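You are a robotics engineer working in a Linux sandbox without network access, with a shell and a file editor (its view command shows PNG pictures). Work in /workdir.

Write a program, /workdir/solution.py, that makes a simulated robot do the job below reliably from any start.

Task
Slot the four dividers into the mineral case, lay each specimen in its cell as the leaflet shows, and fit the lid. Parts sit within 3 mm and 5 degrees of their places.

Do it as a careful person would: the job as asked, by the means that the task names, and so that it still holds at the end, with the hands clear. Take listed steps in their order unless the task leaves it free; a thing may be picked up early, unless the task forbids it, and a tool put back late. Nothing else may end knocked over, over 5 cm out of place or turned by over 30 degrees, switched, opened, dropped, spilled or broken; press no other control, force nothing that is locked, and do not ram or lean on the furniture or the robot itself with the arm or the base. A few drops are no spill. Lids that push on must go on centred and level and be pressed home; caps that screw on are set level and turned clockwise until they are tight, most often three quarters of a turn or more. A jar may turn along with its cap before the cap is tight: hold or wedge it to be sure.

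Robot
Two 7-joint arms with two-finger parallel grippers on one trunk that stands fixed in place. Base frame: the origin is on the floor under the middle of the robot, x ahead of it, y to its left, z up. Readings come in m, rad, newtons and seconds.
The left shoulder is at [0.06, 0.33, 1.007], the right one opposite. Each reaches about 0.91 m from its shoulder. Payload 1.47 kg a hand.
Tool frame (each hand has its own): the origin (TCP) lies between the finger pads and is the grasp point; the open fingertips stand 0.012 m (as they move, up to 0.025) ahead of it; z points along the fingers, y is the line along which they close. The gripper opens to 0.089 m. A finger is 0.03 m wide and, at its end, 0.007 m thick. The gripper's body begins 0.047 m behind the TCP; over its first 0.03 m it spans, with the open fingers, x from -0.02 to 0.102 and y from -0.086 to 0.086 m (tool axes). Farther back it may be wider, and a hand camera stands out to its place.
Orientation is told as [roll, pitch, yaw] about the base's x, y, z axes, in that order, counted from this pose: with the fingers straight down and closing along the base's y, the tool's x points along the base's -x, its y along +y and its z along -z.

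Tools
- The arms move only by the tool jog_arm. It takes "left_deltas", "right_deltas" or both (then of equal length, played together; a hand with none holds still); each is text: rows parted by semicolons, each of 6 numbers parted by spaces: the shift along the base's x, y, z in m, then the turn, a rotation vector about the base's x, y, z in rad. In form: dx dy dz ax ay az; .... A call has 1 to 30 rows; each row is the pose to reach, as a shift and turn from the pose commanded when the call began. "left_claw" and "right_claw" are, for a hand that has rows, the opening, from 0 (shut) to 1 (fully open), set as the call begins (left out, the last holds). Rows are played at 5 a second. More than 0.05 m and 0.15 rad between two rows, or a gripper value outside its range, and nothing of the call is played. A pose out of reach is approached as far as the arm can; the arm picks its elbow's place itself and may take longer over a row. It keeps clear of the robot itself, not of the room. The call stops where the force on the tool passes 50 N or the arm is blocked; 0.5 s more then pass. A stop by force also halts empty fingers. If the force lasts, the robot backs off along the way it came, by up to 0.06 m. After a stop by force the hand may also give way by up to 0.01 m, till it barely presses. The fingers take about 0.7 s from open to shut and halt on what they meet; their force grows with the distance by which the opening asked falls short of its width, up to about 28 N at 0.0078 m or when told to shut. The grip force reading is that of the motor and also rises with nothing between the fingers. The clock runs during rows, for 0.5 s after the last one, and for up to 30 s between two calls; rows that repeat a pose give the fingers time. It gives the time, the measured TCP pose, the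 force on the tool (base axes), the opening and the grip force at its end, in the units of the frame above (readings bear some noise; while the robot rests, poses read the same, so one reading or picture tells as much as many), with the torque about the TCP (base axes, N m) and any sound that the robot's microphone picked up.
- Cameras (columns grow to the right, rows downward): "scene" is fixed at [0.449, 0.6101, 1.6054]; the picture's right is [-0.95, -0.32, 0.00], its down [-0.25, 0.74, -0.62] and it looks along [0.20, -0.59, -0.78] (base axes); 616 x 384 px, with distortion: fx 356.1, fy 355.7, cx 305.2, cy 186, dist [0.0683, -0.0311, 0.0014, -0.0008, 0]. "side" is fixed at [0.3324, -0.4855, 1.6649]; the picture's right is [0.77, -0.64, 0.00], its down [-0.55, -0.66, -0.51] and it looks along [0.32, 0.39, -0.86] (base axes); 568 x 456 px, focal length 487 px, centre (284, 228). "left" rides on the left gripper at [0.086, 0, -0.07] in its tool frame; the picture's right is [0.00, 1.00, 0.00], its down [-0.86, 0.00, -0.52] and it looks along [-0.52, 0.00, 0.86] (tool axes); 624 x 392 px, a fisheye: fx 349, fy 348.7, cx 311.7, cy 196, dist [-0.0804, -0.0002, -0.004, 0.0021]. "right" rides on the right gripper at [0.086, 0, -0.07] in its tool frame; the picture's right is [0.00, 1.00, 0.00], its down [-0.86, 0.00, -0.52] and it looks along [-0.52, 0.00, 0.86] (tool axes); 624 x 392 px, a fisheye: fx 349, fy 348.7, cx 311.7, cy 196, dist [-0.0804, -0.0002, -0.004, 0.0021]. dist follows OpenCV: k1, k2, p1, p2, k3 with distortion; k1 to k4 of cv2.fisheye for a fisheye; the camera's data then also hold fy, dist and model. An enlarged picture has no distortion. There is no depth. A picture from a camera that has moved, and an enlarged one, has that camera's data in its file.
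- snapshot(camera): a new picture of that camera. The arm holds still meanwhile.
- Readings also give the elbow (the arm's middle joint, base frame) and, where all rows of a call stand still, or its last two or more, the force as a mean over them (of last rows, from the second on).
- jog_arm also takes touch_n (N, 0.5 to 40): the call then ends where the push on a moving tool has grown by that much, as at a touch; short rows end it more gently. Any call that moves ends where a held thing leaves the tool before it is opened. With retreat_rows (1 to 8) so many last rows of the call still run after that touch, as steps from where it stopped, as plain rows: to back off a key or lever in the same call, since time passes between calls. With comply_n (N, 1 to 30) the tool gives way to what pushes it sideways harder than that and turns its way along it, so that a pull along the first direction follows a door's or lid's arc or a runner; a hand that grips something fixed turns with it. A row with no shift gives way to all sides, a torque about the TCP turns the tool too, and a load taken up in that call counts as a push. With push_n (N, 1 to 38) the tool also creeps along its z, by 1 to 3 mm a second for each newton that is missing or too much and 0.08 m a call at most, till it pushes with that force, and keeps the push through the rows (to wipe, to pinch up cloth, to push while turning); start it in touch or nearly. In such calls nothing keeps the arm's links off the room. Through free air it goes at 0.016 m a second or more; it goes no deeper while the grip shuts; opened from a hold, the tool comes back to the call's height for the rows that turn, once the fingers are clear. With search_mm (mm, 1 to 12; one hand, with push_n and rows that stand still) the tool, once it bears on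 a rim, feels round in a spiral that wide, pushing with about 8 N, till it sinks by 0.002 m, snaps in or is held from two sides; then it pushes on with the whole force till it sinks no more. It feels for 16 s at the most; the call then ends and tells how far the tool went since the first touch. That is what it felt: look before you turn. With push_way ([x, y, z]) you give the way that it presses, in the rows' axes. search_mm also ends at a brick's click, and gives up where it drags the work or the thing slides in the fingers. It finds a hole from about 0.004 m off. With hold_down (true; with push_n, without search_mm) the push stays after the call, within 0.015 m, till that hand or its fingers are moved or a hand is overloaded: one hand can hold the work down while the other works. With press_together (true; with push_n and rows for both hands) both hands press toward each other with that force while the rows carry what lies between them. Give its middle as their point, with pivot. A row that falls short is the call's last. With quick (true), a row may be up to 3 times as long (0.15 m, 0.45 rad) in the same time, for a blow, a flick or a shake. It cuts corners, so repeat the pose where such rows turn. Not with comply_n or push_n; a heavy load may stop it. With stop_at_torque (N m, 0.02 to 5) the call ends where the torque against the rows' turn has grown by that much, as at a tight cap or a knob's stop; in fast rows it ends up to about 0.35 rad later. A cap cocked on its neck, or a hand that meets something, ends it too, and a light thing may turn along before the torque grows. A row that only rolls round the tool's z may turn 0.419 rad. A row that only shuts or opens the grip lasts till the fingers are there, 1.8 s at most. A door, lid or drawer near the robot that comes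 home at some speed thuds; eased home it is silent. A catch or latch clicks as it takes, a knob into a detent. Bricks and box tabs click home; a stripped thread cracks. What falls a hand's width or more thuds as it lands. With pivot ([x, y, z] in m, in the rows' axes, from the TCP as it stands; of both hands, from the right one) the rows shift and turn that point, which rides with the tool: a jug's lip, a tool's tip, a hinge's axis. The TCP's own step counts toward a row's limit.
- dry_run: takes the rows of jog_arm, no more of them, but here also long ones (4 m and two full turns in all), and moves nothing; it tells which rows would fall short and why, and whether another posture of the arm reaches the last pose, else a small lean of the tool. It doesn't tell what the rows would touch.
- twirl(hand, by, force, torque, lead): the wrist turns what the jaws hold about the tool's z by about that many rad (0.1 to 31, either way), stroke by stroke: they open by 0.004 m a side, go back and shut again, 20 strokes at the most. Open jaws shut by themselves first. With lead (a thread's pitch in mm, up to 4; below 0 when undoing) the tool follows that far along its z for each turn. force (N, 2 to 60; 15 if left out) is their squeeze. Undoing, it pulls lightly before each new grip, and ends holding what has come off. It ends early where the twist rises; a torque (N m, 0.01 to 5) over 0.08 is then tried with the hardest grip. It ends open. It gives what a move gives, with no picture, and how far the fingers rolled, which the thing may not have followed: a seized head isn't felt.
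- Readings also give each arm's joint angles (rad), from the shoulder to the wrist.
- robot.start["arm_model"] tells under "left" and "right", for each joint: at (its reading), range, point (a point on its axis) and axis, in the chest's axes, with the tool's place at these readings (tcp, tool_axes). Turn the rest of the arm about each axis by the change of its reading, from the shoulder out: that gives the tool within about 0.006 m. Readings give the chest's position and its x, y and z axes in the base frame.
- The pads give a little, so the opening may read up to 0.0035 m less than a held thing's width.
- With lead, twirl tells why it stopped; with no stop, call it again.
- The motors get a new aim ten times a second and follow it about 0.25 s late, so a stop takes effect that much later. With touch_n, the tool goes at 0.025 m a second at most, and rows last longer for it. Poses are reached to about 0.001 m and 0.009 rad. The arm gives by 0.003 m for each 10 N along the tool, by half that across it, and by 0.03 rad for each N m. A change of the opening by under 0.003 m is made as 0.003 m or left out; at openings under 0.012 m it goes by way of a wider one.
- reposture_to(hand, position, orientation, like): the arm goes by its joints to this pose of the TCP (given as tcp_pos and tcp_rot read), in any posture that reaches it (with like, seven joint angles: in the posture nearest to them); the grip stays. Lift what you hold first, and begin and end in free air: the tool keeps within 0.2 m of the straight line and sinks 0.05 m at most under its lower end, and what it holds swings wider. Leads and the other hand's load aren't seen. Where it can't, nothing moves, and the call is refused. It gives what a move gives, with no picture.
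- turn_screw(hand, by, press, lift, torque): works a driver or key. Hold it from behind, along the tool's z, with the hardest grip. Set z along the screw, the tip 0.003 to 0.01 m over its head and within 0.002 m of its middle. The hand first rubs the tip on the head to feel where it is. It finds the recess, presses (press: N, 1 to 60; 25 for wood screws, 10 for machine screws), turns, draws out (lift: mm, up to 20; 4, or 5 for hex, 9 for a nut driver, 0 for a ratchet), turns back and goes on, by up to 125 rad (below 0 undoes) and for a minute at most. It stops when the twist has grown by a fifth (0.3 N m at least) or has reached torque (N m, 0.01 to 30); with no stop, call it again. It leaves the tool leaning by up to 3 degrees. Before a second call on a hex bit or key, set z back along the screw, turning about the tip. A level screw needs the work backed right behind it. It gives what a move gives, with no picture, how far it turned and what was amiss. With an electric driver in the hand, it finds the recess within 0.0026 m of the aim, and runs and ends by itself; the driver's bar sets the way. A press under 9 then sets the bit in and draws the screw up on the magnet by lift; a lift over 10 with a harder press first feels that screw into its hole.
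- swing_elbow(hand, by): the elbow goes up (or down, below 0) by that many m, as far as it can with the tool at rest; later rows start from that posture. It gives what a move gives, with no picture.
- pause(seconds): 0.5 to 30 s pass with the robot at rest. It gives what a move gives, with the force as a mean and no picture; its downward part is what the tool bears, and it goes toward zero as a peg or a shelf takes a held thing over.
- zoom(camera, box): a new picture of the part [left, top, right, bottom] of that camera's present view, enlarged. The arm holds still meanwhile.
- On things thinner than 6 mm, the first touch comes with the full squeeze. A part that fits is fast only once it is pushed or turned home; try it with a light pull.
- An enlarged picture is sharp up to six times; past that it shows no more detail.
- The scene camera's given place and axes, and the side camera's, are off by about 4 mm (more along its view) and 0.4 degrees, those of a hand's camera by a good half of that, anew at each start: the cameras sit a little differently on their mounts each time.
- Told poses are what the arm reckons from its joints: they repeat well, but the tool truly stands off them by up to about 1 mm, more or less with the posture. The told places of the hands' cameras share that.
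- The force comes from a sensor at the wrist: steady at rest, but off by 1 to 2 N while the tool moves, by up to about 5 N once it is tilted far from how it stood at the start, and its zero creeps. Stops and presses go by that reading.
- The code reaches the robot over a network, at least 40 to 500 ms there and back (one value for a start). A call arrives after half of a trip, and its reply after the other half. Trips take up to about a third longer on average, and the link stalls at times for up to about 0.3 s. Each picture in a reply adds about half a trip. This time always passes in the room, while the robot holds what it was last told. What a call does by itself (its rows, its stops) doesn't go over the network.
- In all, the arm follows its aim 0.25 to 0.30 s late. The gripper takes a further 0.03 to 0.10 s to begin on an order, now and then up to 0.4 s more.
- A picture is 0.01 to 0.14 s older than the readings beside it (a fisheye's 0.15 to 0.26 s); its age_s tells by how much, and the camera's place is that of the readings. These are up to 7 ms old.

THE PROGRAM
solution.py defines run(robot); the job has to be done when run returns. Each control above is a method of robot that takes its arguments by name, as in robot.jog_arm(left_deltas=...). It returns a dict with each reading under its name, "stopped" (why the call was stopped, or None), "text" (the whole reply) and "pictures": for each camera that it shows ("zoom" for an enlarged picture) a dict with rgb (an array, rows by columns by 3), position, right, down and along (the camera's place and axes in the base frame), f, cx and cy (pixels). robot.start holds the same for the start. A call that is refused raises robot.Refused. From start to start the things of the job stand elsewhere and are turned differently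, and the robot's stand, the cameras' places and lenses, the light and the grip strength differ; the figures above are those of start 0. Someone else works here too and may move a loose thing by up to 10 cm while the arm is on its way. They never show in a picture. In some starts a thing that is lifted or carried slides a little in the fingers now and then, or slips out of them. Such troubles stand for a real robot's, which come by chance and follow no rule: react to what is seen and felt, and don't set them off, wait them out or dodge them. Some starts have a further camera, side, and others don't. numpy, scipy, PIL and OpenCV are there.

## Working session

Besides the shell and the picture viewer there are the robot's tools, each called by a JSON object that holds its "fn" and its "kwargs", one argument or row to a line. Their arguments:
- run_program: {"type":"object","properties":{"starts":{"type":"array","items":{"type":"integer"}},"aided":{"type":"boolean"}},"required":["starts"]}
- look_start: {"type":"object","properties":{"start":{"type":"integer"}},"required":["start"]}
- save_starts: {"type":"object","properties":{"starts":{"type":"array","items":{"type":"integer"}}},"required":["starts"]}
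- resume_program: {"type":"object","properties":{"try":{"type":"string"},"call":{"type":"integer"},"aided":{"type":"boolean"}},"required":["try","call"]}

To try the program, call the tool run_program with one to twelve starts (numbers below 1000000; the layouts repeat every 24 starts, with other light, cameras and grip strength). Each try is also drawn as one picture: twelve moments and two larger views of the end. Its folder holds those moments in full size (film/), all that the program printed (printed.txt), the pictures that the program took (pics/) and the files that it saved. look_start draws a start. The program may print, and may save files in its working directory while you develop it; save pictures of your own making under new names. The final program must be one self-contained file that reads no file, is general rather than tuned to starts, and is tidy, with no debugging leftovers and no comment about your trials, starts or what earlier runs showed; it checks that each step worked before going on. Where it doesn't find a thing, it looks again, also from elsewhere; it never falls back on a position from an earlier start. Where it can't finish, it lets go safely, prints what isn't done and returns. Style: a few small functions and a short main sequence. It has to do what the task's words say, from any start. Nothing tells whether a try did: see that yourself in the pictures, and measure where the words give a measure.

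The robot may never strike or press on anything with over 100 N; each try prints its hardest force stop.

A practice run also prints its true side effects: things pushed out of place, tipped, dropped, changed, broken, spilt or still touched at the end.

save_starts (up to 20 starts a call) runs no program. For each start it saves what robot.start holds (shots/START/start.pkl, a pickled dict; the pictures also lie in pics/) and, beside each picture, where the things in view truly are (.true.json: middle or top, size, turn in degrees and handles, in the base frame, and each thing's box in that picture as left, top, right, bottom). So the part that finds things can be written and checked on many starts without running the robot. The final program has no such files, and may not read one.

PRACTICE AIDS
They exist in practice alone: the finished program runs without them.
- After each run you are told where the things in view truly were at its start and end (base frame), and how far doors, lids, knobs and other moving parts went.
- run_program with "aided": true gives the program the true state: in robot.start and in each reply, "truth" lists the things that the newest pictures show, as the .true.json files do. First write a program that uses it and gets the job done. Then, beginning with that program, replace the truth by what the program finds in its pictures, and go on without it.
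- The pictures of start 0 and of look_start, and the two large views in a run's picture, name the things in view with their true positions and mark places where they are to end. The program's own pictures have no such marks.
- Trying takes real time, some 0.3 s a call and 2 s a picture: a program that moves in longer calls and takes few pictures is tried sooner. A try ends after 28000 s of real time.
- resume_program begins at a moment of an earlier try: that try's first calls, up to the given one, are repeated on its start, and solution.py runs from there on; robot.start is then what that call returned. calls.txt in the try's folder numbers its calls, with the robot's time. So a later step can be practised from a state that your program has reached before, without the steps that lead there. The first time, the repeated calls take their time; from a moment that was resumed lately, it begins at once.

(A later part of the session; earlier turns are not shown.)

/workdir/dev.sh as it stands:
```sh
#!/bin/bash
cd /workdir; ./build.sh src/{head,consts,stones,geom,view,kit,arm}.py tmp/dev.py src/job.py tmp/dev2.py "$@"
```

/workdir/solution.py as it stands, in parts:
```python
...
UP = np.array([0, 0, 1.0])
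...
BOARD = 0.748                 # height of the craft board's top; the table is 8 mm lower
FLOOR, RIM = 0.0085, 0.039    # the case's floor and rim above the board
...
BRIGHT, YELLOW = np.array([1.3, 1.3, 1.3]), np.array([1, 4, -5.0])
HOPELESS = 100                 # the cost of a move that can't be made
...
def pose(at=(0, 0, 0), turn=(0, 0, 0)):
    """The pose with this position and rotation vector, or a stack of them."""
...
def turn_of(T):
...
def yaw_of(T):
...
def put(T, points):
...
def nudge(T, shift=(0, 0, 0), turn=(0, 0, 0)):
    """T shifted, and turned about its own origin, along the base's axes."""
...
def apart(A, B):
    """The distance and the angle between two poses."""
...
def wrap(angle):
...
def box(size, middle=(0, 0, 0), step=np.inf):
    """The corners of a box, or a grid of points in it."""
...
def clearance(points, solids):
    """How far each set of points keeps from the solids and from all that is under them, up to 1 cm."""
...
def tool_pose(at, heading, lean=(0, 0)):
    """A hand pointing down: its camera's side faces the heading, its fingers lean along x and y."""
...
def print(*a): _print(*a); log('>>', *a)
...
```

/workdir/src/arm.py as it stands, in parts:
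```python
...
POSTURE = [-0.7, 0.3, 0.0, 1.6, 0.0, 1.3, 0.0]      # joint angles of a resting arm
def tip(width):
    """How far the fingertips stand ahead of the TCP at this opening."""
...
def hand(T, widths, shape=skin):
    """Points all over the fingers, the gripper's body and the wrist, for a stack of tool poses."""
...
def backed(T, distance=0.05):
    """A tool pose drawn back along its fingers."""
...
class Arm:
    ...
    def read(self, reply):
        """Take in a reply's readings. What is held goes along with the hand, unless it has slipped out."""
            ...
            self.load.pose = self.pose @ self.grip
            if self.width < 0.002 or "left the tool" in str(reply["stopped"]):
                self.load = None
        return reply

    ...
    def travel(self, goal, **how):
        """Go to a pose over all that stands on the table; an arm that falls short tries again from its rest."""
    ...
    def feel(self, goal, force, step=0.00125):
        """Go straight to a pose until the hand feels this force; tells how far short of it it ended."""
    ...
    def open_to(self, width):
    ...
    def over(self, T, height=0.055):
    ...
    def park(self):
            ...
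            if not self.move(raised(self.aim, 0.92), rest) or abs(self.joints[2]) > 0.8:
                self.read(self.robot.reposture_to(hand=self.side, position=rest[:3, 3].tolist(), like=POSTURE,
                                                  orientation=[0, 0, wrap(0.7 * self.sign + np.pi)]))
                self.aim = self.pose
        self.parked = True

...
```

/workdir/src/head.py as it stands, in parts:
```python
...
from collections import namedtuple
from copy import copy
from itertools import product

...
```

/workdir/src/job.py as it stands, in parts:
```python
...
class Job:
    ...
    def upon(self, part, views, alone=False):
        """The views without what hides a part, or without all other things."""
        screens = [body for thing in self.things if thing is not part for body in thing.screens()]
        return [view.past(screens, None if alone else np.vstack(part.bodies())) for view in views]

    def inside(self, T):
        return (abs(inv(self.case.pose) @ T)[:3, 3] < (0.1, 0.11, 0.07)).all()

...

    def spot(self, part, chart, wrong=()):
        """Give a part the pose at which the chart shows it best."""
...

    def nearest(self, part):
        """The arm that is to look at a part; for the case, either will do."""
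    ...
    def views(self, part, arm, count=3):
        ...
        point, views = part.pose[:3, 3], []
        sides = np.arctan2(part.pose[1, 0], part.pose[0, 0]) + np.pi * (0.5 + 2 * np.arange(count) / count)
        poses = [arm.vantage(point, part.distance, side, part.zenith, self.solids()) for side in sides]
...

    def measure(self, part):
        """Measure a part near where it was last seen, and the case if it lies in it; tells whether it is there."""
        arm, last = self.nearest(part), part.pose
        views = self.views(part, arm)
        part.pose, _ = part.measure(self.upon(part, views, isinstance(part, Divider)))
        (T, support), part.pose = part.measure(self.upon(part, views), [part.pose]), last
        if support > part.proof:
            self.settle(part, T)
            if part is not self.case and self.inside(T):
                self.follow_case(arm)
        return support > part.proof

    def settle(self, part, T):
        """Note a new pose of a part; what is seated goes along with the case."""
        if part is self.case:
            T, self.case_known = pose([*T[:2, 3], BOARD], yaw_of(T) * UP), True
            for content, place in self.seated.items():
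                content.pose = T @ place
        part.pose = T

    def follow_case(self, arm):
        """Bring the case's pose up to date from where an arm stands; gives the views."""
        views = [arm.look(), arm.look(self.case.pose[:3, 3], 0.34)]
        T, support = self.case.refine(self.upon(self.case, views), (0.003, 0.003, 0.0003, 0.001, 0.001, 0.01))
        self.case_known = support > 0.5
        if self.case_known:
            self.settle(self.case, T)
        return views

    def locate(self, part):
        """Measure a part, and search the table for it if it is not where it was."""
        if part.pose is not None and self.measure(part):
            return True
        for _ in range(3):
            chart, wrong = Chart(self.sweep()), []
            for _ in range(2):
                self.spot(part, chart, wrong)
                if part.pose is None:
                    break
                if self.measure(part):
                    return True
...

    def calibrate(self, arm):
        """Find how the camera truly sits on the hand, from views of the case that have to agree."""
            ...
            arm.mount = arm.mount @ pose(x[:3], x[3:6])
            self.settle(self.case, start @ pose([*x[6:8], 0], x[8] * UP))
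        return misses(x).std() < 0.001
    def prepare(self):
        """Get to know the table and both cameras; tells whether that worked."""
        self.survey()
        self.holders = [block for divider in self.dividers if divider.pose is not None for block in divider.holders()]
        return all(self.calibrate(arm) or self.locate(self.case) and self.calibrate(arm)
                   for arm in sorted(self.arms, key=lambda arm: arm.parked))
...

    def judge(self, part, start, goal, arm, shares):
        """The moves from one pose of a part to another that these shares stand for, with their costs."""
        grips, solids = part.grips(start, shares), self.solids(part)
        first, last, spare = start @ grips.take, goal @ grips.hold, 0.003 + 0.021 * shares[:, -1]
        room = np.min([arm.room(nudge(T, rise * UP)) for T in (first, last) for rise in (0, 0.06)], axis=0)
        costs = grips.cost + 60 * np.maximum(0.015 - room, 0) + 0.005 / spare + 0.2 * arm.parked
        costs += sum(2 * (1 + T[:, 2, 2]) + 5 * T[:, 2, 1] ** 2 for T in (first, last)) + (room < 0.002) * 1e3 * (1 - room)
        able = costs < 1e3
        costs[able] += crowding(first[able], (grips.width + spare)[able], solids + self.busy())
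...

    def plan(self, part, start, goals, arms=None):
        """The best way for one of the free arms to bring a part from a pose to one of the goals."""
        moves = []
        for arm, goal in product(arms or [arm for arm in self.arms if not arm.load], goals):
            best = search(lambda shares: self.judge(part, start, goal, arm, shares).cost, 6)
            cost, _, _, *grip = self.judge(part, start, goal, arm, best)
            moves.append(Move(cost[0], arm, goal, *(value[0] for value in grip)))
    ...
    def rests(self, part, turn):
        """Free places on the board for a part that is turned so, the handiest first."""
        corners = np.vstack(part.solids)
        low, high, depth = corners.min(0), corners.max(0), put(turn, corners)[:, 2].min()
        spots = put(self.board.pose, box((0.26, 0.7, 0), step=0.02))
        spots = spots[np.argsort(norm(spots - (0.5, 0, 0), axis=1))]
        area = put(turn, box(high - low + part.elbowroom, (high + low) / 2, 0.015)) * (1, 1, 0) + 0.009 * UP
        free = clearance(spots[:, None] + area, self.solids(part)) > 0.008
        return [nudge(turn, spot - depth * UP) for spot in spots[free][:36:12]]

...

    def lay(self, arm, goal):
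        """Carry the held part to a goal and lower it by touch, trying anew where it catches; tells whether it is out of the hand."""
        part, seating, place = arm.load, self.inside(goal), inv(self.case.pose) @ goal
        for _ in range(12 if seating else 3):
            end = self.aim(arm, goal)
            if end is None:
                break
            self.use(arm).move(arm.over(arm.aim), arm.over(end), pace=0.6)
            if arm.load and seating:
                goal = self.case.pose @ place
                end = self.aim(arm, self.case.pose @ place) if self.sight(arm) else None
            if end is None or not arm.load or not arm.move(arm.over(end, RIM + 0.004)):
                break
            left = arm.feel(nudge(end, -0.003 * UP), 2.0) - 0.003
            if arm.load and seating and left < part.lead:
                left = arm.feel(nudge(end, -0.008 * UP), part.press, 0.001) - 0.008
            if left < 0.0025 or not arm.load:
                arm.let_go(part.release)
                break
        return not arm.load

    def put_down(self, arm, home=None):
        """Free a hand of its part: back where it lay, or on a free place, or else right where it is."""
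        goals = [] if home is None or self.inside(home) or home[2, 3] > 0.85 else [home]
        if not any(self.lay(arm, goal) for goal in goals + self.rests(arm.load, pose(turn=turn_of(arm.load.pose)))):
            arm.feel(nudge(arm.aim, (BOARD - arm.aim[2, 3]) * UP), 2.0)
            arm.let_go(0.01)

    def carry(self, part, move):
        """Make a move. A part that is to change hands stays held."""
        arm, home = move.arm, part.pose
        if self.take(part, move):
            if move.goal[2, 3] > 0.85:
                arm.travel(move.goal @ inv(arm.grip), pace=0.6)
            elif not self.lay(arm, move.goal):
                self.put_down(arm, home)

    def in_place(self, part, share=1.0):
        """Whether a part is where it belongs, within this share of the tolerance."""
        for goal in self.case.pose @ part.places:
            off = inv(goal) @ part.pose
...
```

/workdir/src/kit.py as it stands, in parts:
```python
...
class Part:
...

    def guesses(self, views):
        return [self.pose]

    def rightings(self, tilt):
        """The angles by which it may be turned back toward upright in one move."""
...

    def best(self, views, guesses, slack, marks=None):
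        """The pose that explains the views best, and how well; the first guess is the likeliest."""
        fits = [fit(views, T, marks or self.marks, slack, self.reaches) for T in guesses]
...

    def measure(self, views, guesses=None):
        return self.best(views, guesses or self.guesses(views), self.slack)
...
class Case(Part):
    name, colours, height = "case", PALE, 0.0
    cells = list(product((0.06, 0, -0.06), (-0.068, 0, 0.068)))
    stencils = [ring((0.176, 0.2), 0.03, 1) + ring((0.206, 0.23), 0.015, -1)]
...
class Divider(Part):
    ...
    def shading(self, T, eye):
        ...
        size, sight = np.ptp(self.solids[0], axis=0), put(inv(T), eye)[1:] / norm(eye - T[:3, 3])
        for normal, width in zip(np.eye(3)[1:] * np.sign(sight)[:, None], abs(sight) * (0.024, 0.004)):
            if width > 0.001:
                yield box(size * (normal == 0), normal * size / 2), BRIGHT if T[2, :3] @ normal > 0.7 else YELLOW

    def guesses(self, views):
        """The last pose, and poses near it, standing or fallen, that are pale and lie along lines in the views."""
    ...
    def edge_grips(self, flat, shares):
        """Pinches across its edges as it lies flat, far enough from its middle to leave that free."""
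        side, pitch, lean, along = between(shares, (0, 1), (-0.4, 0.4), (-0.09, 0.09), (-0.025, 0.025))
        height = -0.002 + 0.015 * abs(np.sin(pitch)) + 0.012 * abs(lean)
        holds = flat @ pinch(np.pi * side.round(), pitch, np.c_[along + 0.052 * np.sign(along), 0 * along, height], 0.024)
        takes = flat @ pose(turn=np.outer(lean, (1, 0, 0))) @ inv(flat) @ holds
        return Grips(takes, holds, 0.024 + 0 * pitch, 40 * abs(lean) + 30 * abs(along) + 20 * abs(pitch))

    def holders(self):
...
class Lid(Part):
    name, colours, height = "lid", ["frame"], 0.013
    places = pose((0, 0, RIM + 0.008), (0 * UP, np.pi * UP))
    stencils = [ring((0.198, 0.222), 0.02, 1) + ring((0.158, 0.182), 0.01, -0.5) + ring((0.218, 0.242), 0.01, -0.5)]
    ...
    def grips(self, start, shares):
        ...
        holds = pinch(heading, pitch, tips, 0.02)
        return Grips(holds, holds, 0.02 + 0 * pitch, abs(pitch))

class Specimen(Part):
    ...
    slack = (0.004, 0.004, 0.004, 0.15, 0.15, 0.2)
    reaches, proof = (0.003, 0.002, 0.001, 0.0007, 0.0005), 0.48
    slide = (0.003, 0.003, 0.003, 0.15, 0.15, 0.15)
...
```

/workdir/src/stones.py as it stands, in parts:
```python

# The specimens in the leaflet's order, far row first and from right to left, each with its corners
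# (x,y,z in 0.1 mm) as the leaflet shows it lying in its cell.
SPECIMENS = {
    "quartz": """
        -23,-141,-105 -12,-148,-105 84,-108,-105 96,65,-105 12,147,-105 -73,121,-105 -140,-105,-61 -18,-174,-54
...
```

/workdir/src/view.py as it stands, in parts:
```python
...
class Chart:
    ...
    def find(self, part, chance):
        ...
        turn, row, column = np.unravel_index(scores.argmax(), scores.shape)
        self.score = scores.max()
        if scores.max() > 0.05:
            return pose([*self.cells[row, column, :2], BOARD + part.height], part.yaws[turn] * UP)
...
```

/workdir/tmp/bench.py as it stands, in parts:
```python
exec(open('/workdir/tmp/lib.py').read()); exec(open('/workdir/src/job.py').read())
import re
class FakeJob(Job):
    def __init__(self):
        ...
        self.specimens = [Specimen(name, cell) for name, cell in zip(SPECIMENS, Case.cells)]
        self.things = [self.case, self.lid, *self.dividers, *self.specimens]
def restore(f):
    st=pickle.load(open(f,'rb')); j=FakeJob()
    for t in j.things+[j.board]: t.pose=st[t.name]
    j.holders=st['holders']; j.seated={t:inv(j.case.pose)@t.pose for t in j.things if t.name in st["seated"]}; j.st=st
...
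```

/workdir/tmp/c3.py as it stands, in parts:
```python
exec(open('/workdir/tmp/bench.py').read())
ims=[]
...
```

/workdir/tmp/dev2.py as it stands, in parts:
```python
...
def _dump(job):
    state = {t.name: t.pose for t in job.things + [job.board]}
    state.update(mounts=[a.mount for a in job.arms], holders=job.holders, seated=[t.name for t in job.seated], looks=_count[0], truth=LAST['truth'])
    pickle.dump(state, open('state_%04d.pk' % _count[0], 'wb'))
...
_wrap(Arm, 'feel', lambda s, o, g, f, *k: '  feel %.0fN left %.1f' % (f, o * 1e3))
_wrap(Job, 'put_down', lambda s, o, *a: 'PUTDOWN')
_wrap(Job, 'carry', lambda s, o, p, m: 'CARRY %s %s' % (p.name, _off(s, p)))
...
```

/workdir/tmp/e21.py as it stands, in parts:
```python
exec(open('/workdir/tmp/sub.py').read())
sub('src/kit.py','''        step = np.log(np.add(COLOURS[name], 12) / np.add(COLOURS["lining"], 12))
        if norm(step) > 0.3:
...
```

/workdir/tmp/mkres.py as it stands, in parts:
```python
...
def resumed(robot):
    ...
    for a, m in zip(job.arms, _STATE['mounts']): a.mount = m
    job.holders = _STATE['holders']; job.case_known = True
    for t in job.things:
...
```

```bash
cd /workdir && cat > tmp/e22.py <<'EOF'
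exec(open('/workdir/tmp/sub.py').read())
sub('src/head.py','from copy import copy\n','from contextlib import suppress\nfrom copy import copy\n')
sub('src/kit.py',
'''        for normal, width in zip(np.eye(3)[1:] * np.sign(sight)[:, None], abs(sight) * (0.024, 0.004)):
            if width > 0.001:
                yield box(size * (normal == 0), normal * size / 2), BRIGHT if T[2, :3] @ normal > 0.7 else YELLOW
''','''        for normal, width in zip(np.eye(3)[1:] * np.sign(sight)[:, None], abs(sight) * (0.024, 0.004)):
            tint, least = (BRIGHT, 0.001) if T[2, :3] @ normal > 0.7 else (YELLOW, 0.004)
            if width > least:
                yield box(size * (normal == 0), normal * size / 2), tint
''',
'''        side, pitch, lean, along = between(shares, (0, 1), (-0.4, 0.4), (-0.09, 0.09), (-0.025, 0.025))
        height = -0.002 + 0.015 * abs(np.sin(pitch)) + 0.012 * abs(lean)
''','''        side, pitch, lean, along, depth = between(shares, (0, 1), (-0.4, 0.4), (-0.09, 0.09), (-0.025, 0.025), (0.002, 0.007))
        height = 0.015 * abs(np.sin(pitch)) + 0.012 * abs(lean) - depth
''',
'''        return Grips(takes, holds, 0.024 + 0 * pitch, 40 * abs(lean) + 30 * abs(along) + 20 * abs(pitch))
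''','''        costs = 40 * abs(lean) + 30 * abs(along) + 20 * abs(pitch) + 4e5 * (0.007 - depth) ** 2
        return Grips(takes, holds, 0.024 + 0 * pitch, costs)
''',
'''    def best(self, views, guesses, slack, marks=None):
        """The pose that explains''','''    def presses(self, start, shares):
        """Shut fingertips set on top of it."""
        heading, x, y, *aside = between(shares, (-3.3, 3.3), *[(-0.6, 0.6)] * 2, *[(-0.008, 0.008)] * 2)
        turns = pose(turn=turn_of(inv(start))) @ tool_pose((0, 0, 0), heading, np.c_[x, y])
        holds = turns @ pose(np.c_[(*aside, (turns[:, :3, 2] @ self.solids[0].T).min(1) - tip(0))])
        return Grips(holds, holds, 0 * x, 20 * (x ** 2 + y ** 2) + 200 * norm(aside, axis=0))

    def best(self, views, guesses, slack, marks=None):
        """The pose that explains''',
'cells = list(product((0.06, 0, -0.06), (-0.068, 0, 0.068)))','cells = list(product((0.06, 0, -0.06), (0.068, 0, -0.068)))',
'(0.003, 0.002, 0.001, 0.0007, 0.0005), 0.48','(0.003, 0.002, 0.001, 0.0007, 0.0005), 0.5',
'''        return Grips(holds, holds, 0.02 + 0 * pitch, abs(pitch))''','''        return Grips(holds, holds, 0.0215 + 0 * pitch, abs(pitch))''')
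# order of the stones
s=open('/workdir/src/stones.py').read()
import re
items=re.findall(r'    "\w+": """.*?"""',s,re.S); assert len(items)==9
items=[items[3*r+2-c] for r in range(3) for c in range(3)]
head=s[:s.index('    "quartz"')].replace('from right to left','from left to right')
open('/workdir/src/stones.py','w').write(head+',\n'.join(items)+'}\n')
sub('src/view.py','        self.score = scores.max()\n','')
sub('src/arm.py','''            if self.width < 0.002 or "left the tool" in str(reply["stopped"]):
                self.load = None
''','''            if self.width < 0.002 or "left the tool" in str(reply["stopped"]):
                self.load.pose[2, 3], self.load = BOARD + FLOOR + self.load.height, None
''','''                self.read(self.robot.reposture_to(hand=self.side, position=rest[:3, 3].tolist(), like=POSTURE,
                                                  orientation=[0, 0, wrap(0.7 * self.sign + np.pi)]))
                self.aim = self.pose
''','''                with suppress(self.robot.Refused):
                    self.read(self.robot.reposture_to(hand=self.side, position=rest[:3, 3].tolist(), like=POSTURE,
                                                      orientation=[0, 0, wrap(0.7 * self.sign + np.pi)]))
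                    self.aim = self.pose
''')
sub('src/job.py',
'''        self.things = [self.case, self.lid, *self.dividers, *self.specimens]
        self.holders, self.seated, self.sweeps, self.case_known = [], {}, 0, False
''','''        self.things = [self.case, self.lid, *self.dividers, *self.specimens]
        self.holders, self.done, self.sweeps, self.misses = [], set(), 0, 0
        self.anchor, self.case_known = np.eye(4), False  # the case's last sure pose, and whether that still holds
''',
'(abs(inv(self.case.pose) @ T)[:3, 3] < (0.1, 0.11, 0.07)).all()','T is not None and (abs(inv(self.anchor) @ T)[:3, 3] < (0.1, 0.11, 0.07)).all()',
'np.pi * (0.5 + 2 * np.arange(count) / count)','np.pi * (0.5 + (2 * np.arange(count) + self.misses) / count)',
'''            self.settle(self.case, start @ pose(''','''            self.settle(start @ pose(''')
between('src/job.py','    def spot(','    def nearest(','''    def spot(self, part, chart, near=None, wrong=()):
        """Give a part the pose at which the chart shows it best, rather near its last one and not under other things."""
        twins = [body for thing in self.dividers if thing is not part and part in self.dividers for body in thing.bodies()]
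        others = [body for thing in self.things if thing is not part for body in thing.bodies()]
        chance = chart.under([put(self.board.pose, self.board.area)]) * (1 - 0.6 * chart.under(others))
        if near is not None:
            chance /= 1 + (norm(chart.cells - near[:3, 3], axis=2) / 0.3) ** 2
        part.pose = chart.find(part, chance * (1 - chart.under([*twins, *wrong])))

    def survey(self):
        """Find roughly where everything lies."""
        views = self.sweep()
        chart = Chart(views)
        self.board.pose = chart.find(self.board, 1)
        self.board.pose, _ = self.board.measure(self.upon(self.board, views))
        for thing in self.things:
            self.spot(thing, chart)
        self.holders = [block for divider in self.dividers if divider.pose is not None for block in divider.holders()]

''')
between('src/job.py','    def measure(','    def calibrate(','''    def measure(self, part):
        """Measure a part near where it was last seen, and the case if it lies in it; tells whether it is there."""
        if part.pose is None:
            return False
        arm = self.nearest(part)
        views = self.views(part, arm)
        if part is not self.case and self.inside(part.pose):
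            self.follow_case(arm)
        last, (part.pose, _) = part.pose, part.measure(self.upon(part, views, part in self.dividers))
        part.pose, support = part.measure(self.upon(part, views), [part.pose])
        if support < part.proof:
            part.pose, self.misses = last, self.misses + 1
        elif part is self.case:
            self.settle(part.pose)
        return support >= part.proof

    def settle(self, T):
        """Note a new pose of the case; what lies in it goes along."""
        T = pose([*T[:2, 3], BOARD], yaw_of(T) * UP)
        for thing in self.things:
            if self.inside(thing.pose):
                thing.pose = T @ inv(self.anchor) @ thing.pose
        self.case.pose, self.anchor, self.case_known = T, T, True

    def follow_case(self, arm):
        """Bring the case's pose up to date from where an arm stands; gives the views."""
        views = [arm.look(), arm.look(self.case.pose[:3, 3], 0.34)]
        T, support = self.case.refine(self.upon(self.case, views), (0.003, 0.003, 0.0003, 0.001, 0.001, 0.01))
        self.case_known = support > 0.45
        if self.case_known:
            self.settle(T)
        return views

    def locate(self, part):
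        """Measure a part, and search the table for it if it is not where it was."""
        for _ in range(4):
            if self.measure(part):
                return True
            if part is not self.case and not self.case_known and self.locate(self.case):
                continue
            last, chart, wrong = part.pose, Chart(self.sweep()), []
            for _ in range(2):
                self.spot(part, chart, last, wrong)
                if self.measure(part):
                    return True
                wrong += part.bodies()
            part.pose = last
        return False

''')
sub('src/job.py','''        self.survey()
        self.holders = [block for divider in self.dividers if divider.pose is not None for block in divider.holders()]
''','''        self.survey()
''',
'''    def judge(self, part, start, goal, arm, shares):
        """The moves from one pose of a part to another that these shares stand for, with their costs."""
        grips, solids = part.grips(start, shares), self.solids(part)
        first, last, spare = start @ grips.take, goal @ grips.hold, 0.003 + 0.021 * shares[:, -1]
''','''    def judge(self, part, start, goal, arm, kind, shares):
        """The moves from one pose of a part to another that these shares stand for, with their costs."""
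        grips, solids = kind(start, shares), self.solids(part)
        first, last, spare = start @ grips.take, goal @ grips.hold, 0.003 + 0.021 * shares[:, -1]
''',
'''+ 0.005 / spare + 0.2 * arm.parked
''','''+ 0.005 / spare + 0.2 * arm.parked
        costs += 0.1 * norm(turn_of(goal @ inv(start)))
''',
'''    def plan(self, part, start, goals, arms=None):
        """The best way for one of the free arms to bring a part from a pose to one of the goals."""
        moves = []
''','''    def plan(self, part, start, goals, arms=None, kind=None):
        """The best way for one of the free arms to bring a part from a pose to one of the goals."""
        moves, kind = [], kind or part.grips
''','self.judge(part, start, goal, arm, shares).cost','self.judge(part, start, goal, arm, kind, shares).cost',
'self.judge(part, start, goal, arm, best)','self.judge(part, start, goal, arm, kind, best)',
'''        corners = np.vstack(part.solids)
        low, high, depth = corners.min(0), corners.max(0), put(turn, corners)[:, 2].min()
        spots = put(self.board.pose, box((0.26, 0.7, 0), step=0.02))
        spots = spots[np.argsort(norm(spots - (0.5, 0, 0), axis=1))]
        area = put(turn, box(high - low + part.elbowroom, (high + low) / 2, 0.015)) * (1, 1, 0) + 0.009 * UP
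        free = clearance(spots[:, None] + area, self.solids(part)) > 0.008
''','''        spots, depth = put(self.board.pose, box((0.26, 0.7, 0), step=0.02)), put(turn, part.solids[0])[:, 2].min()
        spots = spots[np.argsort(norm(spots - (0.5, 0, 0), axis=1))]
        free = clearance(spots[:, None] + part.footprint(turn, part.elbowroom), self.solids(part)) > 0.008
''')
sub('src/kit.py','''    def guesses(self, views):
        return [self.pose]

''','''    def footprint(self, T, margin):
        """Points all over the area that it takes up when turned so, a little above what it would lie on."""
        low, high = self.solids[0].min(0), self.solids[0].max(0)
        return box(high - low + margin, (high + low) / 2, 0.015) @ T[:3, :3].T * (1, 1, 0) + 0.009 * UP

    def guesses(self, views):
        return [self.pose]

''')
between('src/job.py','    def lay(',None,'''    def lay(self, arm, goal):
        """Carry the held part to a goal and lower it by touch; tells whether it is out of the hand.

        Where it catches, it is measured anew and tried a little aside, in a widening spiral.
        """
        part, seating, place = arm.load, self.inside(goal), inv(self.case.pose) @ goal
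        for attempt in range(12 if seating else 2):
            end, place_now = self.aim(arm, goal), place @ pose(turn=2.4 * attempt * UP)
            if end is None:
                break
            self.use(arm).move(arm.over(arm.aim), arm.over(end))
            if arm.load and seating:
                end = self.aim(arm, self.case.pose @ place) if self.sight(arm) else None
            if end is None or not arm.load:
                break
            end = nudge(end, 0.0004 * np.sqrt(attempt) * place_now[:3, 0])
            if not arm.move(arm.over(end, RIM + 0.004)):
                break
            left = arm.feel(nudge(end, -0.003 * UP), 2.0) - 0.003
            if arm.load and seating and left < part.lead:
                left = arm.feel(nudge(end, -0.008 * UP), part.press, 0.001) - 0.008
            if left < (0.0025 if seating else 0.01) or not arm.load:
                arm.let_go(part.release)
                break
        return not arm.load

    def put_down(self, arm, home=None):
        """Free a hand of its part: back where it lay, or on a free place, or else right where it is."""
        goals = [] if home is None or self.inside(home) or home[2, 3] > 0.85 else [home]
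        if not any(self.lay(arm, goal) for goal in goals + self.rests(arm.load, pose(turn=turn_of(arm.load.pose)))):
            arm.feel(nudge(arm.aim, (BOARD - arm.aim[2, 3]) * UP), 2.0)
            arm.let_go(0.01)

    def carry(self, part, move):
        """Make a move. A part that is to change hands stays held."""
        arm, home = move.arm, part.pose
        if self.take(part, move):
            if move.goal[2, 3] > 0.85:
                arm.travel(move.goal @ inv(arm.grip))
            elif not self.lay(arm, move.goal):
                self.put_down(arm, home)

    def rake(self, part):
        """Press lightly on a part that is too hemmed in for a grip, and draw it toward more room."""
        shifts, base = box((0.04, 0.04, 0), step=0.002), [*part.pose[:2, 3], part.bodies()[0][:, 2].min()]
        room = clearance(shifts[:, None] + base + part.footprint(part.pose, 0.012), self.solids(part))
        shift = shifts[np.argmax(room - 0.05 * norm(shifts, axis=1))]
        move = self.plan(part, part.pose, [nudge(part.pose, shift)], kind=part.presses)
        arm, start = move.arm, part.pose @ move.take
        if move.cost < HOPELESS and self.use(arm).travel(backed(start, 0.03), width=0):
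            arm.feel(backed(start, -0.01), 1.5)
            arm.move(nudge(arm.aim, shift), pace=0.1, push_n=3, push_way=[0, 0, -1])
            arm.move(backed(arm.aim), pace=0.2)
            part.pose = move.goal

    def in_place(self, part, share):
        """Whether a part is where it belongs, within this share of the tolerance; it can't lie too low."""
        for goal in self.case.pose @ part.places:
            off = inv(goal) @ part.pose
            off[2, 3] = max(off[2, 3], 0)
            shift, corner = off[:3, 3] * part.play, (put(off, part.solids[0]) - part.solids[0]) * part.play
            if max(norm(shift) / 0.003, norm(turn_of(off)) / np.radians(5), norm(corner, axis=1).max() / 0.004) < share:
                return True
        return False

    def seat(self, part):
        """Note that a part is in its place. A divider's slots leave it no play, and a specimen covers its label."""
        self.done.add(part)
        if part in self.dividers:
            part.pose = min(self.case.pose @ part.places, key=lambda T: apart(T, part.pose)[1])
        if part in self.specimens:
            self.case.show(part.name, put(inv(self.case.pose), part.bodies()[0]))

    def install(self, part):
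        """Bring a part to its place and see that it is there."""
        self.done.discard(part)
        for attempt in range(16):
            if not self.busy() and not (self.locate(part) and (self.case_known or self.locate(self.case))):
                return False
            if self.in_place(part, 0.85 if attempt < 6 else 1.0):
                self.seat(part)
                return True
            move = self.route(part)
            if move.cost < (HOPELESS if attempt % 2 else 25):
                self.carry(part, move)
            elif self.busy():
                self.put_down(self.other(move.arm))
            else:
                self.rake(part)
        return False

    def finish(self):
        """Free both hands and take them away from the table."""
        for arm in self.arms:
            if arm.load:
                self.put_down(arm)
        for arm in self.arms:
            arm.park()


def run(robot):
    job = Job(robot)
    contents = job.dividers + job.specimens
    steps = contents + contents + [job.lid]  # the contents are looked over once more before the lid goes on
    try:
        if job.prepare():
            all(job.install(part) for part in steps)
    except robot.Refused as refusal:
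        print("The robot refused a call:", refusal)
    job.finish()
    missing = [part.name for part in contents + [job.lid] if part not in job.done]
    print("Not in place: " + ", ".join(missing) if missing else "The case is fitted, filled and closed.")
''')
sub('src/job.py','''            end, place_now = self.aim(arm, goal), place @ pose(turn=2.4 * attempt * UP)
''','''            end = self.aim(arm, self.case.pose @ place)
''','''            end = nudge(end, 0.0004 * np.sqrt(attempt) * place_now[:3, 0])
''','''            end = nudge(end, put(pose(turn=2.4 * attempt * UP), (0.0004 * np.sqrt(attempt), 0, 0)))
''')
sub('tmp/dev2.py',"seated=[t.name for t in job.seated]","seated=[t.name for t in job.done]",
"_wrap(Job, 'put_down'","_wrap(Job, 'rake', lambda s, o, p: 'RAKE %s %s' % (p.name, _fmt(p.pose)))\n_wrap(Job, 'put_down'")
sub('tmp/mkres.py',"job.case_known = True","job.case_known = True; job.anchor = job.case.pose")
sub('tmp/bench.py',"j.st=st","j.st=st; j.anchor=j.case.pose; j.done=set(j.seated)")
EOF
python3 tmp/e22.py && ./dev.sh && python3 -m pyflakes solution.py 2>&1 | head; head -8 src/stones.py | cut -c1-100
```

```text
python3.13: No module named pyflakes
# The specimens in the leaflet's order, far row first and from left to right, each with its corners
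# (x,y,z in 0.1 mm) as the leaflet shows it lying in its cell.
SPECIMENS = {
    "jasper": """
        -33,-142,-105 106,76,-105 60,136,-105 -123,-91,-65 -23,-175,-52 113,-120,-61 146,24,-62 40,1
        -83,145,-59 -137,68,-44 -138,67,-60 -141,53,-61 -140,0,20 18,-174,29 125,-86,20 131,90,30 50
        -100,136,31 -115,-137,48 70,-65,103 126,95,43 126,102,40 -43,-90,117 25,115,110 -82,62,115""
```

```bash
cd /workdir && cat >> tmp/dev2.py <<'EOF'

_DROPS = {}
_lay = Job.lay
def _drop(self, arm, goal):
    plan = _DROPS.get(arm.load.name)
    if not plan: return _lay(self, arm, goal)
    where = plan.pop(0); end = self.aim(arm, goal); part = arm.load
    if end is None: return False
    if np.ndim(where): mid = nudge(arm.over(end), (put(self.case.pose, (*where, 0)) - (end @ arm.grip)[:3, 3]) * (1, 1, 0))
    else: mid = blend(arm.over(arm.aim), arm.over(end), where)
    way = (mid - arm.aim)[:3, 3] * (1, 1, 0)
    self.use(arm).move(arm.over(arm.aim), mid)
    log('DROP', part.name, where, _fmt(part.pose))
    arm.open_to(arm.width + 0.014)
    arm.move(nudge(mid, 0.025 * way / norm(way) + 0.002 * UP), width=0)
    arm.open_to(0)
    return not arm.load
Job.lay = _drop
EOF
python3 tmp/mkres.py 017_start6 628; cat > tmp/x1.py <<'EOF'
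def run(robot):
    job = resumed(robot)
    print(job.install(job.lid))
    job.finish()
EOF
./dev.sh tmp/res.py tmp/x1.py
```

```text
/workdir/runs/017_start6/state_0213.pk ['far long divider', 'near long divider', 'left short divider', 'right short divider', 'quartz', 'malachite', 'jasper', 'amethyst', 'sulphur', 'sodalite', 'calcite', 'obsidian', 'rhodonite']
```

{"fn": "resume_program", "kwargs": {
  "try": "017_start6",
  "call": 628,
  "aided": true
}}

```text
start 6: the program ran to its end; ended at 2567 s after 221 calls; force stops 0; side effects: none; picture: runs/019_start6/film.png
truly, at the start (base frame, m): mineral case middle [0.674, 0.055, 0.767], turned -90.0 degrees; long divider middle [0.55, 0.32, 0.76], turned -90.0 degrees; short divider middle [0.77, -0.21, 0.76], turned -90.0 degrees; long divider middle [0.59, 0.32, 0.76], turned -90.0 degrees; short divider middle [0.81, -0.21, 0.76], turned -90.0 degrees; jasper specimen middle [0.674, -0.281, 0.759], turned 104.0 degrees; malachite specimen middle [0.671, -0.356, 0.753], turned 176.0 degrees; quartz specimen middle [0.765, -0.348, 0.755], turned 116.0 degrees; sodalite specimen middle [0.622, -0.354, 0.751], turned 52.0 degrees; sulphur specimen middle [0.632, -0.135, 0.759], turned -113.0 degrees; amethyst specimen middle [0.563, -0.282, 0.759], turned -102.0 degrees; rhodonite specimen middle [0.556, -0.139, 0.759], turned -138.0 degrees; obsidian specimen middle [0.701, -0.136, 0.759], turned -66.0 degrees; calcite specimen middle [0.571, -0.203, 0.759], turned -24.0 degrees; glazed case lid middle [0.73, 0.325, 0.764], turned -90.0 degrees; blue craft board middle [0.685, 0.055, 0.748], turned -90.0 degrees
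truly, at the end (base frame, m): mineral case middle [0.67, 0.056, 0.767], turned -90.0 degrees; long divider middle [0.641, 0.056, 0.768], turned 90.0 degrees; short divider middle [0.671, 0.09, 0.768], turned 180.0 degrees; long divider middle [0.701, 0.056, 0.768], turned -90.0 degrees; short divider middle [0.671, 0.022, 0.768], turned 180.0 degrees; jasper specimen middle [0.735, 0.124, 0.767], turned -89.0 degrees; malachite specimen middle [0.734, 0.057, 0.767], turned -91.0 degrees; quartz specimen middle [0.734, -0.012, 0.767], turned -89.0 degrees; sodalite specimen middle [0.674, 0.125, 0.767], turned -90.0 degrees; sulphur specimen middle [0.674, 0.056, 0.767], turned -89.0 degrees; amethyst specimen middle [0.673, -0.011, 0.767], turned -91.0 degrees; rhodonite specimen middle [0.614, 0.124, 0.767], turned -90.0 degrees; obsidian specimen middle [0.613, 0.056, 0.767], turned -90.0 degrees; calcite specimen middle [0.614, -0.011, 0.767], turned -91.0 degrees; glazed case lid middle [0.671, 0.057, 0.797], turned -90.0 degrees
False
```

```bash
cd /workdir; grep -v " look \|^   c" runs/019_start6/log.txt | cut -c1-200 | head -70
```

```text
  best lid [729.4 325.  760.6] yaw -0.1 tilt 0.1 support 0.88 d [-0.6 -1.  -0.4] [-0.1 -0.1 -0.1] (0s)
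  best lid [729.4 325.  760.6] yaw -0.1 tilt 0.1 support 0.88 d [ 0. -0.  0.] [ 0. -0. -0.] (0s)
MEASURE lid True [729.4 325.  760.6] yaw -0.1 tilt 0.1 TRUE [0.729, 0.324, 0.764] yaw 0.0 tilt 0  (1s)
ROUTE lid left seat cost 0.2 w 21.5+24.0 take [ 1.03  0.   -0.  ] hold [ 1.03 -0.   -0.  ] (2s)
  refine lid [729.5 325.  760.9] yaw -0.1 tilt 0.0 support 0.89 d [ 0.1 -0.   0.3] [ 0.1  0.1 -0. ] (0s)
  feel 3N left 0.6 (0s)
TAKE lid True width 21.6 (21.5) (0s)
  aim off [-0.  0. -0.] gap 10.0 (0s)
CARRY lid off [ 53.1 247.4 -25.5] mm [ 0. -0.  0.] deg (0s)
  best lid [731.7 303.2 760.4] yaw -0.8 tilt 0.2 support 0.41 d [ 7.   0.  -9.1] [-0.   0.2 -0.7] (0s)
  best lid [731.7 303.3 760.4] yaw -0.8 tilt 0.2 support 0.41 d [ 0.   0.1 -0. ] [ 0. -0.  0.] (0s)
MEASURE lid False [724.7 303.2 769.5] yaw -0.1 tilt 0.0 TRUE [0.732, 0.325, 0.764] yaw -1.0 tilt 0  (1s)
SWEEP (0s)
  best lid [732.1 325.3 760.6] yaw -0.8 tilt 0.0 support 0.88 d [ 0.1 -0.7 -0.4] [ 0.   0.  -0.8] (0s)
  best lid [732.1 325.3 760.6] yaw -0.8 tilt 0.0 support 0.88 d [ 0. -0. -0.] [-0.  0.  0.] (0s)
MEASURE lid True [732.1 325.3 760.6] yaw -0.8 tilt 0.0 TRUE [0.732, 0.325, 0.764] yaw -1.0 tilt 0  (1s)
ROUTE lid left seat cost 0.2 w 21.5+24.0 take [ 1.55 -0.    0.  ] hold [ 1.57 -0.   -0.  ] (2s)
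  refine lid [732.2 324.9 761.2] yaw -0.8 tilt 0.1 support 0.96 d [ 0.1 -0.4  0.6] [0.1 0.  0. ] (0s)
  feel 3N left 0.6 (0s)
TAKE lid True width 21.9 (21.5) (0s)
  aim off [-0.  0. -0.] gap 10.0 (0s)
  refine case [670.9  56.6 748.2] yaw 0.0 tilt 0.0 support 0.71 d [-0.2  0.7  0.2] [ 0.  -0.   0.1] (0s)
  best lid [671.6  56.2 815.8] yaw -0.3 tilt 0.2 support 0.71 d [ 1.  -0.7  0.1] [ 0.   0.2 -0.4] (0s)
SIGHT lid True [671.6  56.2 815.8] yaw -0.3 tilt 0.2 TRUE [0.671, 0.056, 0.819] yaw 0.0 tilt 0 (0s)
  aim off [-0. -0. -0.] gap 10.0 (0s)
  feel 2N left 4.3 (0s)
  feel 15N left 6.7 (0s)
CARRY lid off [ 0.5 -0.3 -1.3] mm [-0.1 -0.1 -0.1] deg (1s)
  refine case [670.8  56.6 747.8] yaw 0.1 tilt 0.0 support 0.63 d [-0.1  0.  -0.2] [-0.  -0.   0.1] (0s)
  best lid [671.3  56.5 794.2] yaw 0.0 tilt 0.4 support 0.31 d [-0.   0.1  0.5] [0.4 0.1 0.1] (0s)
  best lid [671.5  56.5 794.3] yaw 0.0 tilt 0.4 support 0.28 d [0.2 0.  0.1] [-0.3  0.4  0. ] (0s)
MEASURE lid False [671.3  56.4 793.7] yaw -0.0 tilt 0.1 TRUE [0.671, 0.057, 0.797] yaw 0.0 tilt 0 off [ 0.5 -0.3 -1.3] mm [-0.1 -0.1 -0.1] deg (1s)
SWEEP (0s)
  refine case [671.3  55.7 748. ] yaw -0.1 tilt 0.0 support 0.42 d [ 0.5 -0.9 -0. ] [ 0.  -0.  -0.2] (0s)
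  best lid [671.9  56.3 793.7] yaw -0.1 tilt 0.0 support 0.63 d [ 3.9 16.3 32.7] [-0.   0.  89.9] (0s)
  best lid [672.1  56.  793.5] yaw -0.1 tilt 0.0 support 0.48 d [ 0.1 -0.4 -0.2] [ 0. -0. -0.] (0s)
MEASURE lid False [668.  40. 761.] yaw -90.0 tilt 0.0 TRUE [0.671, 0.057, 0.797] yaw 0.0 tilt 0 off [  2.8  16.6 -34. ] mm [ 0.   0.  89.9] deg (1s)
  best lid [861.   63.4 800.1] yaw -89.6 tilt 3.4 support 0.11 d [-7.   1.4 39.1] [-1.4 -3.1  0.4] (0s)
  best lid [861.   63.5 800.8] yaw -89.7 tilt 3.7 support 0.12 d [-0.   0.2  0.7] [ 0.3 -0.4 -0.1] (0s)
MEASURE lid False [868.  62. 761.] yaw -90.0 tilt 0.0 TRUE [0.671, 0.057, 0.797] yaw 0.0 tilt 0  (1s)
  refine case [670.2  56.3 747.9] yaw 0.0 tilt 0.0 support 0.56 d [-0.6 -0.4 -0.1] [ 0.  -0.  -0.1] (0s)
  best lid [671.1  57.4 793.2] yaw 0.0 tilt 0.1 support 0.35 d [ 0.4  1.4 -0.5] [0.1 0.1 0.1] (0s)
  best lid [671.1  57.4 793.2] yaw 0.0 tilt 0.1 support 0.35 d [ 0.  0. -0.] [ 0. -0.  0.] (0s)
MEASURE lid False [670.8  56.  793.7] yaw -0.1 tilt 0.1 TRUE [0.671, 0.057, 0.797] yaw 0.0 tilt 0 off [ 0.5 -0.3 -1.3] mm [-0.1 -0.1 -0.1] deg (1s)
SWEEP (0s)
  refine case [671.1  55.6 748. ] yaw -0.1 tilt 0.0 support 0.41 d [ 0.9 -0.6  0. ] [-0.   0.  -0.1] (0s)
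  best lid [671.5  56.1 793.8] yaw -0.1 tilt 0.1 support 0.66 d [-12.5  -3.9  32.8] [ 0.  -0.1 -0.1] (0s)
  best lid [671.8  56.  793.8] yaw -0.1 tilt 0.1 support 0.48 d [ 0.3 -0.1 -0. ] [0.  0.2 0. ] (0s)
MEASURE lid False [684.  60. 761.] yaw 0.0 tilt 0.0 TRUE [0.671, 0.057, 0.797] yaw 0.0 tilt 0 off [ 13.8   3.7 -34. ] mm [ 0.  0. -0.] deg (1s)
  best lid [494.1  62.  761.2] yaw -0.1 tilt 0.1 support 0.05 d [4.1 0.  0.2] [ 0.  -0.1 -0.1] (0s)
  best lid [494.1  62.  761.2] yaw -0.0 tilt 0.1 support 0.05 d [0. 0. 0.] [-0. -0.  0.] (0s)
MEASURE lid False [490.  62. 761.] yaw 0.0 tilt 0.0 TRUE [0.671, 0.057, 0.797] yaw 0.0 tilt 0  (1s)
  refine case [670.5  56.7 747.9] yaw 0.1 tilt 0.0 support 0.54 d [ 0.3  0.4 -0.1] [-0.   0.   0.1] (0s)
  best lid [671.4  56.6 794. ] yaw -0.1 tilt 0.3 support 0.38 d [0.3 0.1 0.3] [ 0.3  0.3 -0.1] (0s)
  best lid [671.3  56.6 794.3] yaw -0.1 tilt 0.5 support 0.32 d [-0.1  0.   0.3] [-0.2  0.3  0. ] (0s)
MEASURE lid False [671.1  56.4 793.7] yaw -0.0 tilt 0.1 TRUE [0.671, 0.057, 0.797] yaw 0.0 tilt 0 off [ 0.5 -0.3 -1.3] mm [-0.1 -0.1 -0.1] deg (1s)
SWEEP (0s)
  best lid [849.1  60.7 792.8] yaw 0.3 tilt 0.8 support 0.10 d [-6.9  0.7 31.8] [-0.8  0.3  0.3] (0s)
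  best lid [849.1  59.  791. ] yaw 0.3 tilt 1.6 support 0.10 d [-0.  -1.7 -1.8] [-0.1  1.   0. ] (0s)
MEASURE lid False [856.  60. 761.] yaw 0.0 tilt 0.0 TRUE [0.671, 0.057, 0.797] yaw 0.0 tilt 0  (1s)
  best lid [481.2  58.  794.8] yaw 89.9 tilt 0.8 support 0.09 d [-2.8  0.  33.8] [ 0.6  0.7 89.9] (0s)
  best lid [481.1  58.  794.9] yaw 90.0 tilt 0.8 support 0.10 d [-0.1 -0.   0.1] [ 0.2 -0.   0.1] (0s)
MEASURE lid False [484.  58. 761.] yaw 0.0 tilt 0.0 TRUE [0.671, 0.057, 0.797] yaw 0.0 tilt 0  (1s)
  refine case [670.5  56.5 747.9] yaw -0.1 tilt 0.0 support 0.57 d [-0.  -0.2 -0.1] [ 0.  -0.  -0.2] (0s)
  best lid [671.3  57.4 792.7] yaw -0.1 tilt 0.3 support 0.28 d [ 0.3  1.2 -1. ] [ 0.1 -0.1  0.1] (0s)
  best lid [671.3  57.4 792.9] yaw -0.1 tilt 0.1 support 0.27 d [-0.  -0.   0.2] [-0.   0.1 -0. ] (0s)
MEASURE lid False [671.   56.2 793.7] yaw -0.2 tilt 0.1 TRUE [0.671, 0.057, 0.797] yaw 0.0 tilt 0 off [ 0.5 -0.3 -1.3] mm [-0.1 -0.1 -0.1] deg (1s)
SWEEP (0s)
  refine case [671.1  56.9 748.1] yaw 0.1 tilt 0.0 support 0.34 d [0.6 0.5 0.1] [-0.   0.   0.2] (0s)
  best lid [672.   56.4 793.4] yaw -0.1 tilt 0.1 support 0.70 d [ 4.  16.4 32.4] [-0.1 -0.  89.9] (0s)
```

```bash
cd /workdir && grep " look " runs/019_start6/log.txt | sed -n 1,40p | tr '\n' ';' | cut -c1-1200; cat > tmp/l1.py <<'EOF'
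exec(open('/workdir/tmp/bench.py').read())
run='019_start6'; ims=[]
ns=[int(a) for a in sys.argv[1:]]
states=sorted(glob.glob(f'/workdir/runs/{run}/state_*.pk'))
j=restore([s for s in states if int(s[-7:-3])>=ns[-1]][0])
views=[load(glob.glob(f'/workdir/runs/{run}/{n:03d}_*.pkl')[0]).past([]) for n in ns]
T,s=j.lid.measure(views); print(fmt(T),s)
grid([overlay(v,T,j.lid.marks,0.001) for v in views],3,'/workdir/tmp/v1.png',0.8)
EOF
```

```text
   c5 look 1 meas_lid;   c8 look 2 meas_lid;   c10 look 3 meas_lid;   c13 look 4 take_lid;   c19 look 5 meas_lid;   c21 look 6 meas_lid;   c23 look 7 meas_lid;   c25 look 8 sweep;   c27 look 9 sweep;   c29 look 10 sweep;   c32 look 11 sweep;   c34 look 12 sweep;   c36 look 13 sweep;   c39 look 14 meas_lid;   c41 look 15 meas_lid;   c44 look 16 meas_lid;   c47 look 17 take_lid;   c52 look 18 sight;   c53 look 19 sight;   c60 look 20 meas_lid;   c62 look 21 meas_lid;   c64 look 22 meas_lid;   c65 look 23 meas_lid;   c66 look 24 meas_lid;   c69 look 25 sweep;   c71 look 26 sweep;   c73 look 27 sweep;   c76 look 28 sweep;   c78 look 29 sweep;   c80 look 30 sweep;   c82 look 31 meas_lid;   c84 look 32 meas_lid;   c87 look 33 meas_lid;   c88 look 34 meas_lid;   c89 look 35 meas_lid;   c93 look 36 meas_lid;   c95 look 37 meas_lid;   c97 look 38 meas_lid;   c99 look 39 meas_lid;   c101 look 40 meas_lid;
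```

```bash
cd /workdir && python3 tmp/l1.py 20 21 22
```

```text
[671.3  57.4 793.7] yaw -0.0 tilt 0.1 0.7927927927927928
```

View /workdir/tmp/v1.png

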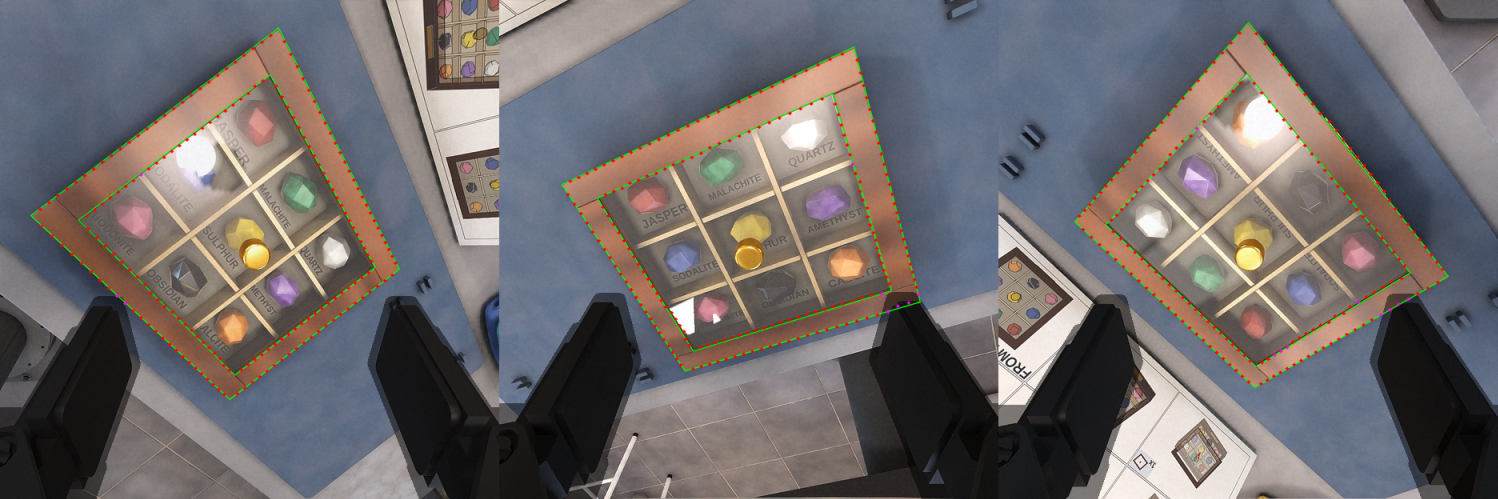

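```bash
cd /workdir && cat > tmp/e23.py <<'EOF'
exec(open('/workdir/tmp/sub.py').read())
sub('src/job.py','''        """The views without what hides a part, or without all other things."""
        screens = [body for thing in self.things if thing is not part for body in thing.screens()]
''','''        """The views without what hides a part, or without all other things; nothing lies over the lid."""
        screens = [body for thing in self.things if part not in (thing, self.lid) for body in thing.screens()]
''','self.case_known = support > 0.45','self.case_known = support > 0.4')
sub('src/kit.py','pose((0, 0, RIM + 0.008), (0 * UP','pose((0, 0, RIM + 0.007), (0 * UP')
EOF
python3 tmp/e23.py; python3 tmp/mkres.py 017_start6 190; cat > tmp/x1.py <<'EOF'
def run(robot):
    job = resumed(robot)
    _DROPS.update(jasper=[(0.07, -0.082)], sulphur=[(0.011, 0.014)], rhodonite=[(-0.07, -0.014)])
    _BUDGET[0] = 150
    for name in ('jasper', 'sulphur', 'rhodonite'):
        print(name, job.install([s for s in job.specimens if s.name == name][0]))
EOF
./dev.sh tmp/res.py tmp/x1.py
```

```text
/workdir/runs/017_start6/state_0064.pk ['far long divider', 'near long divider', 'left short divider', 'right short divider']
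```

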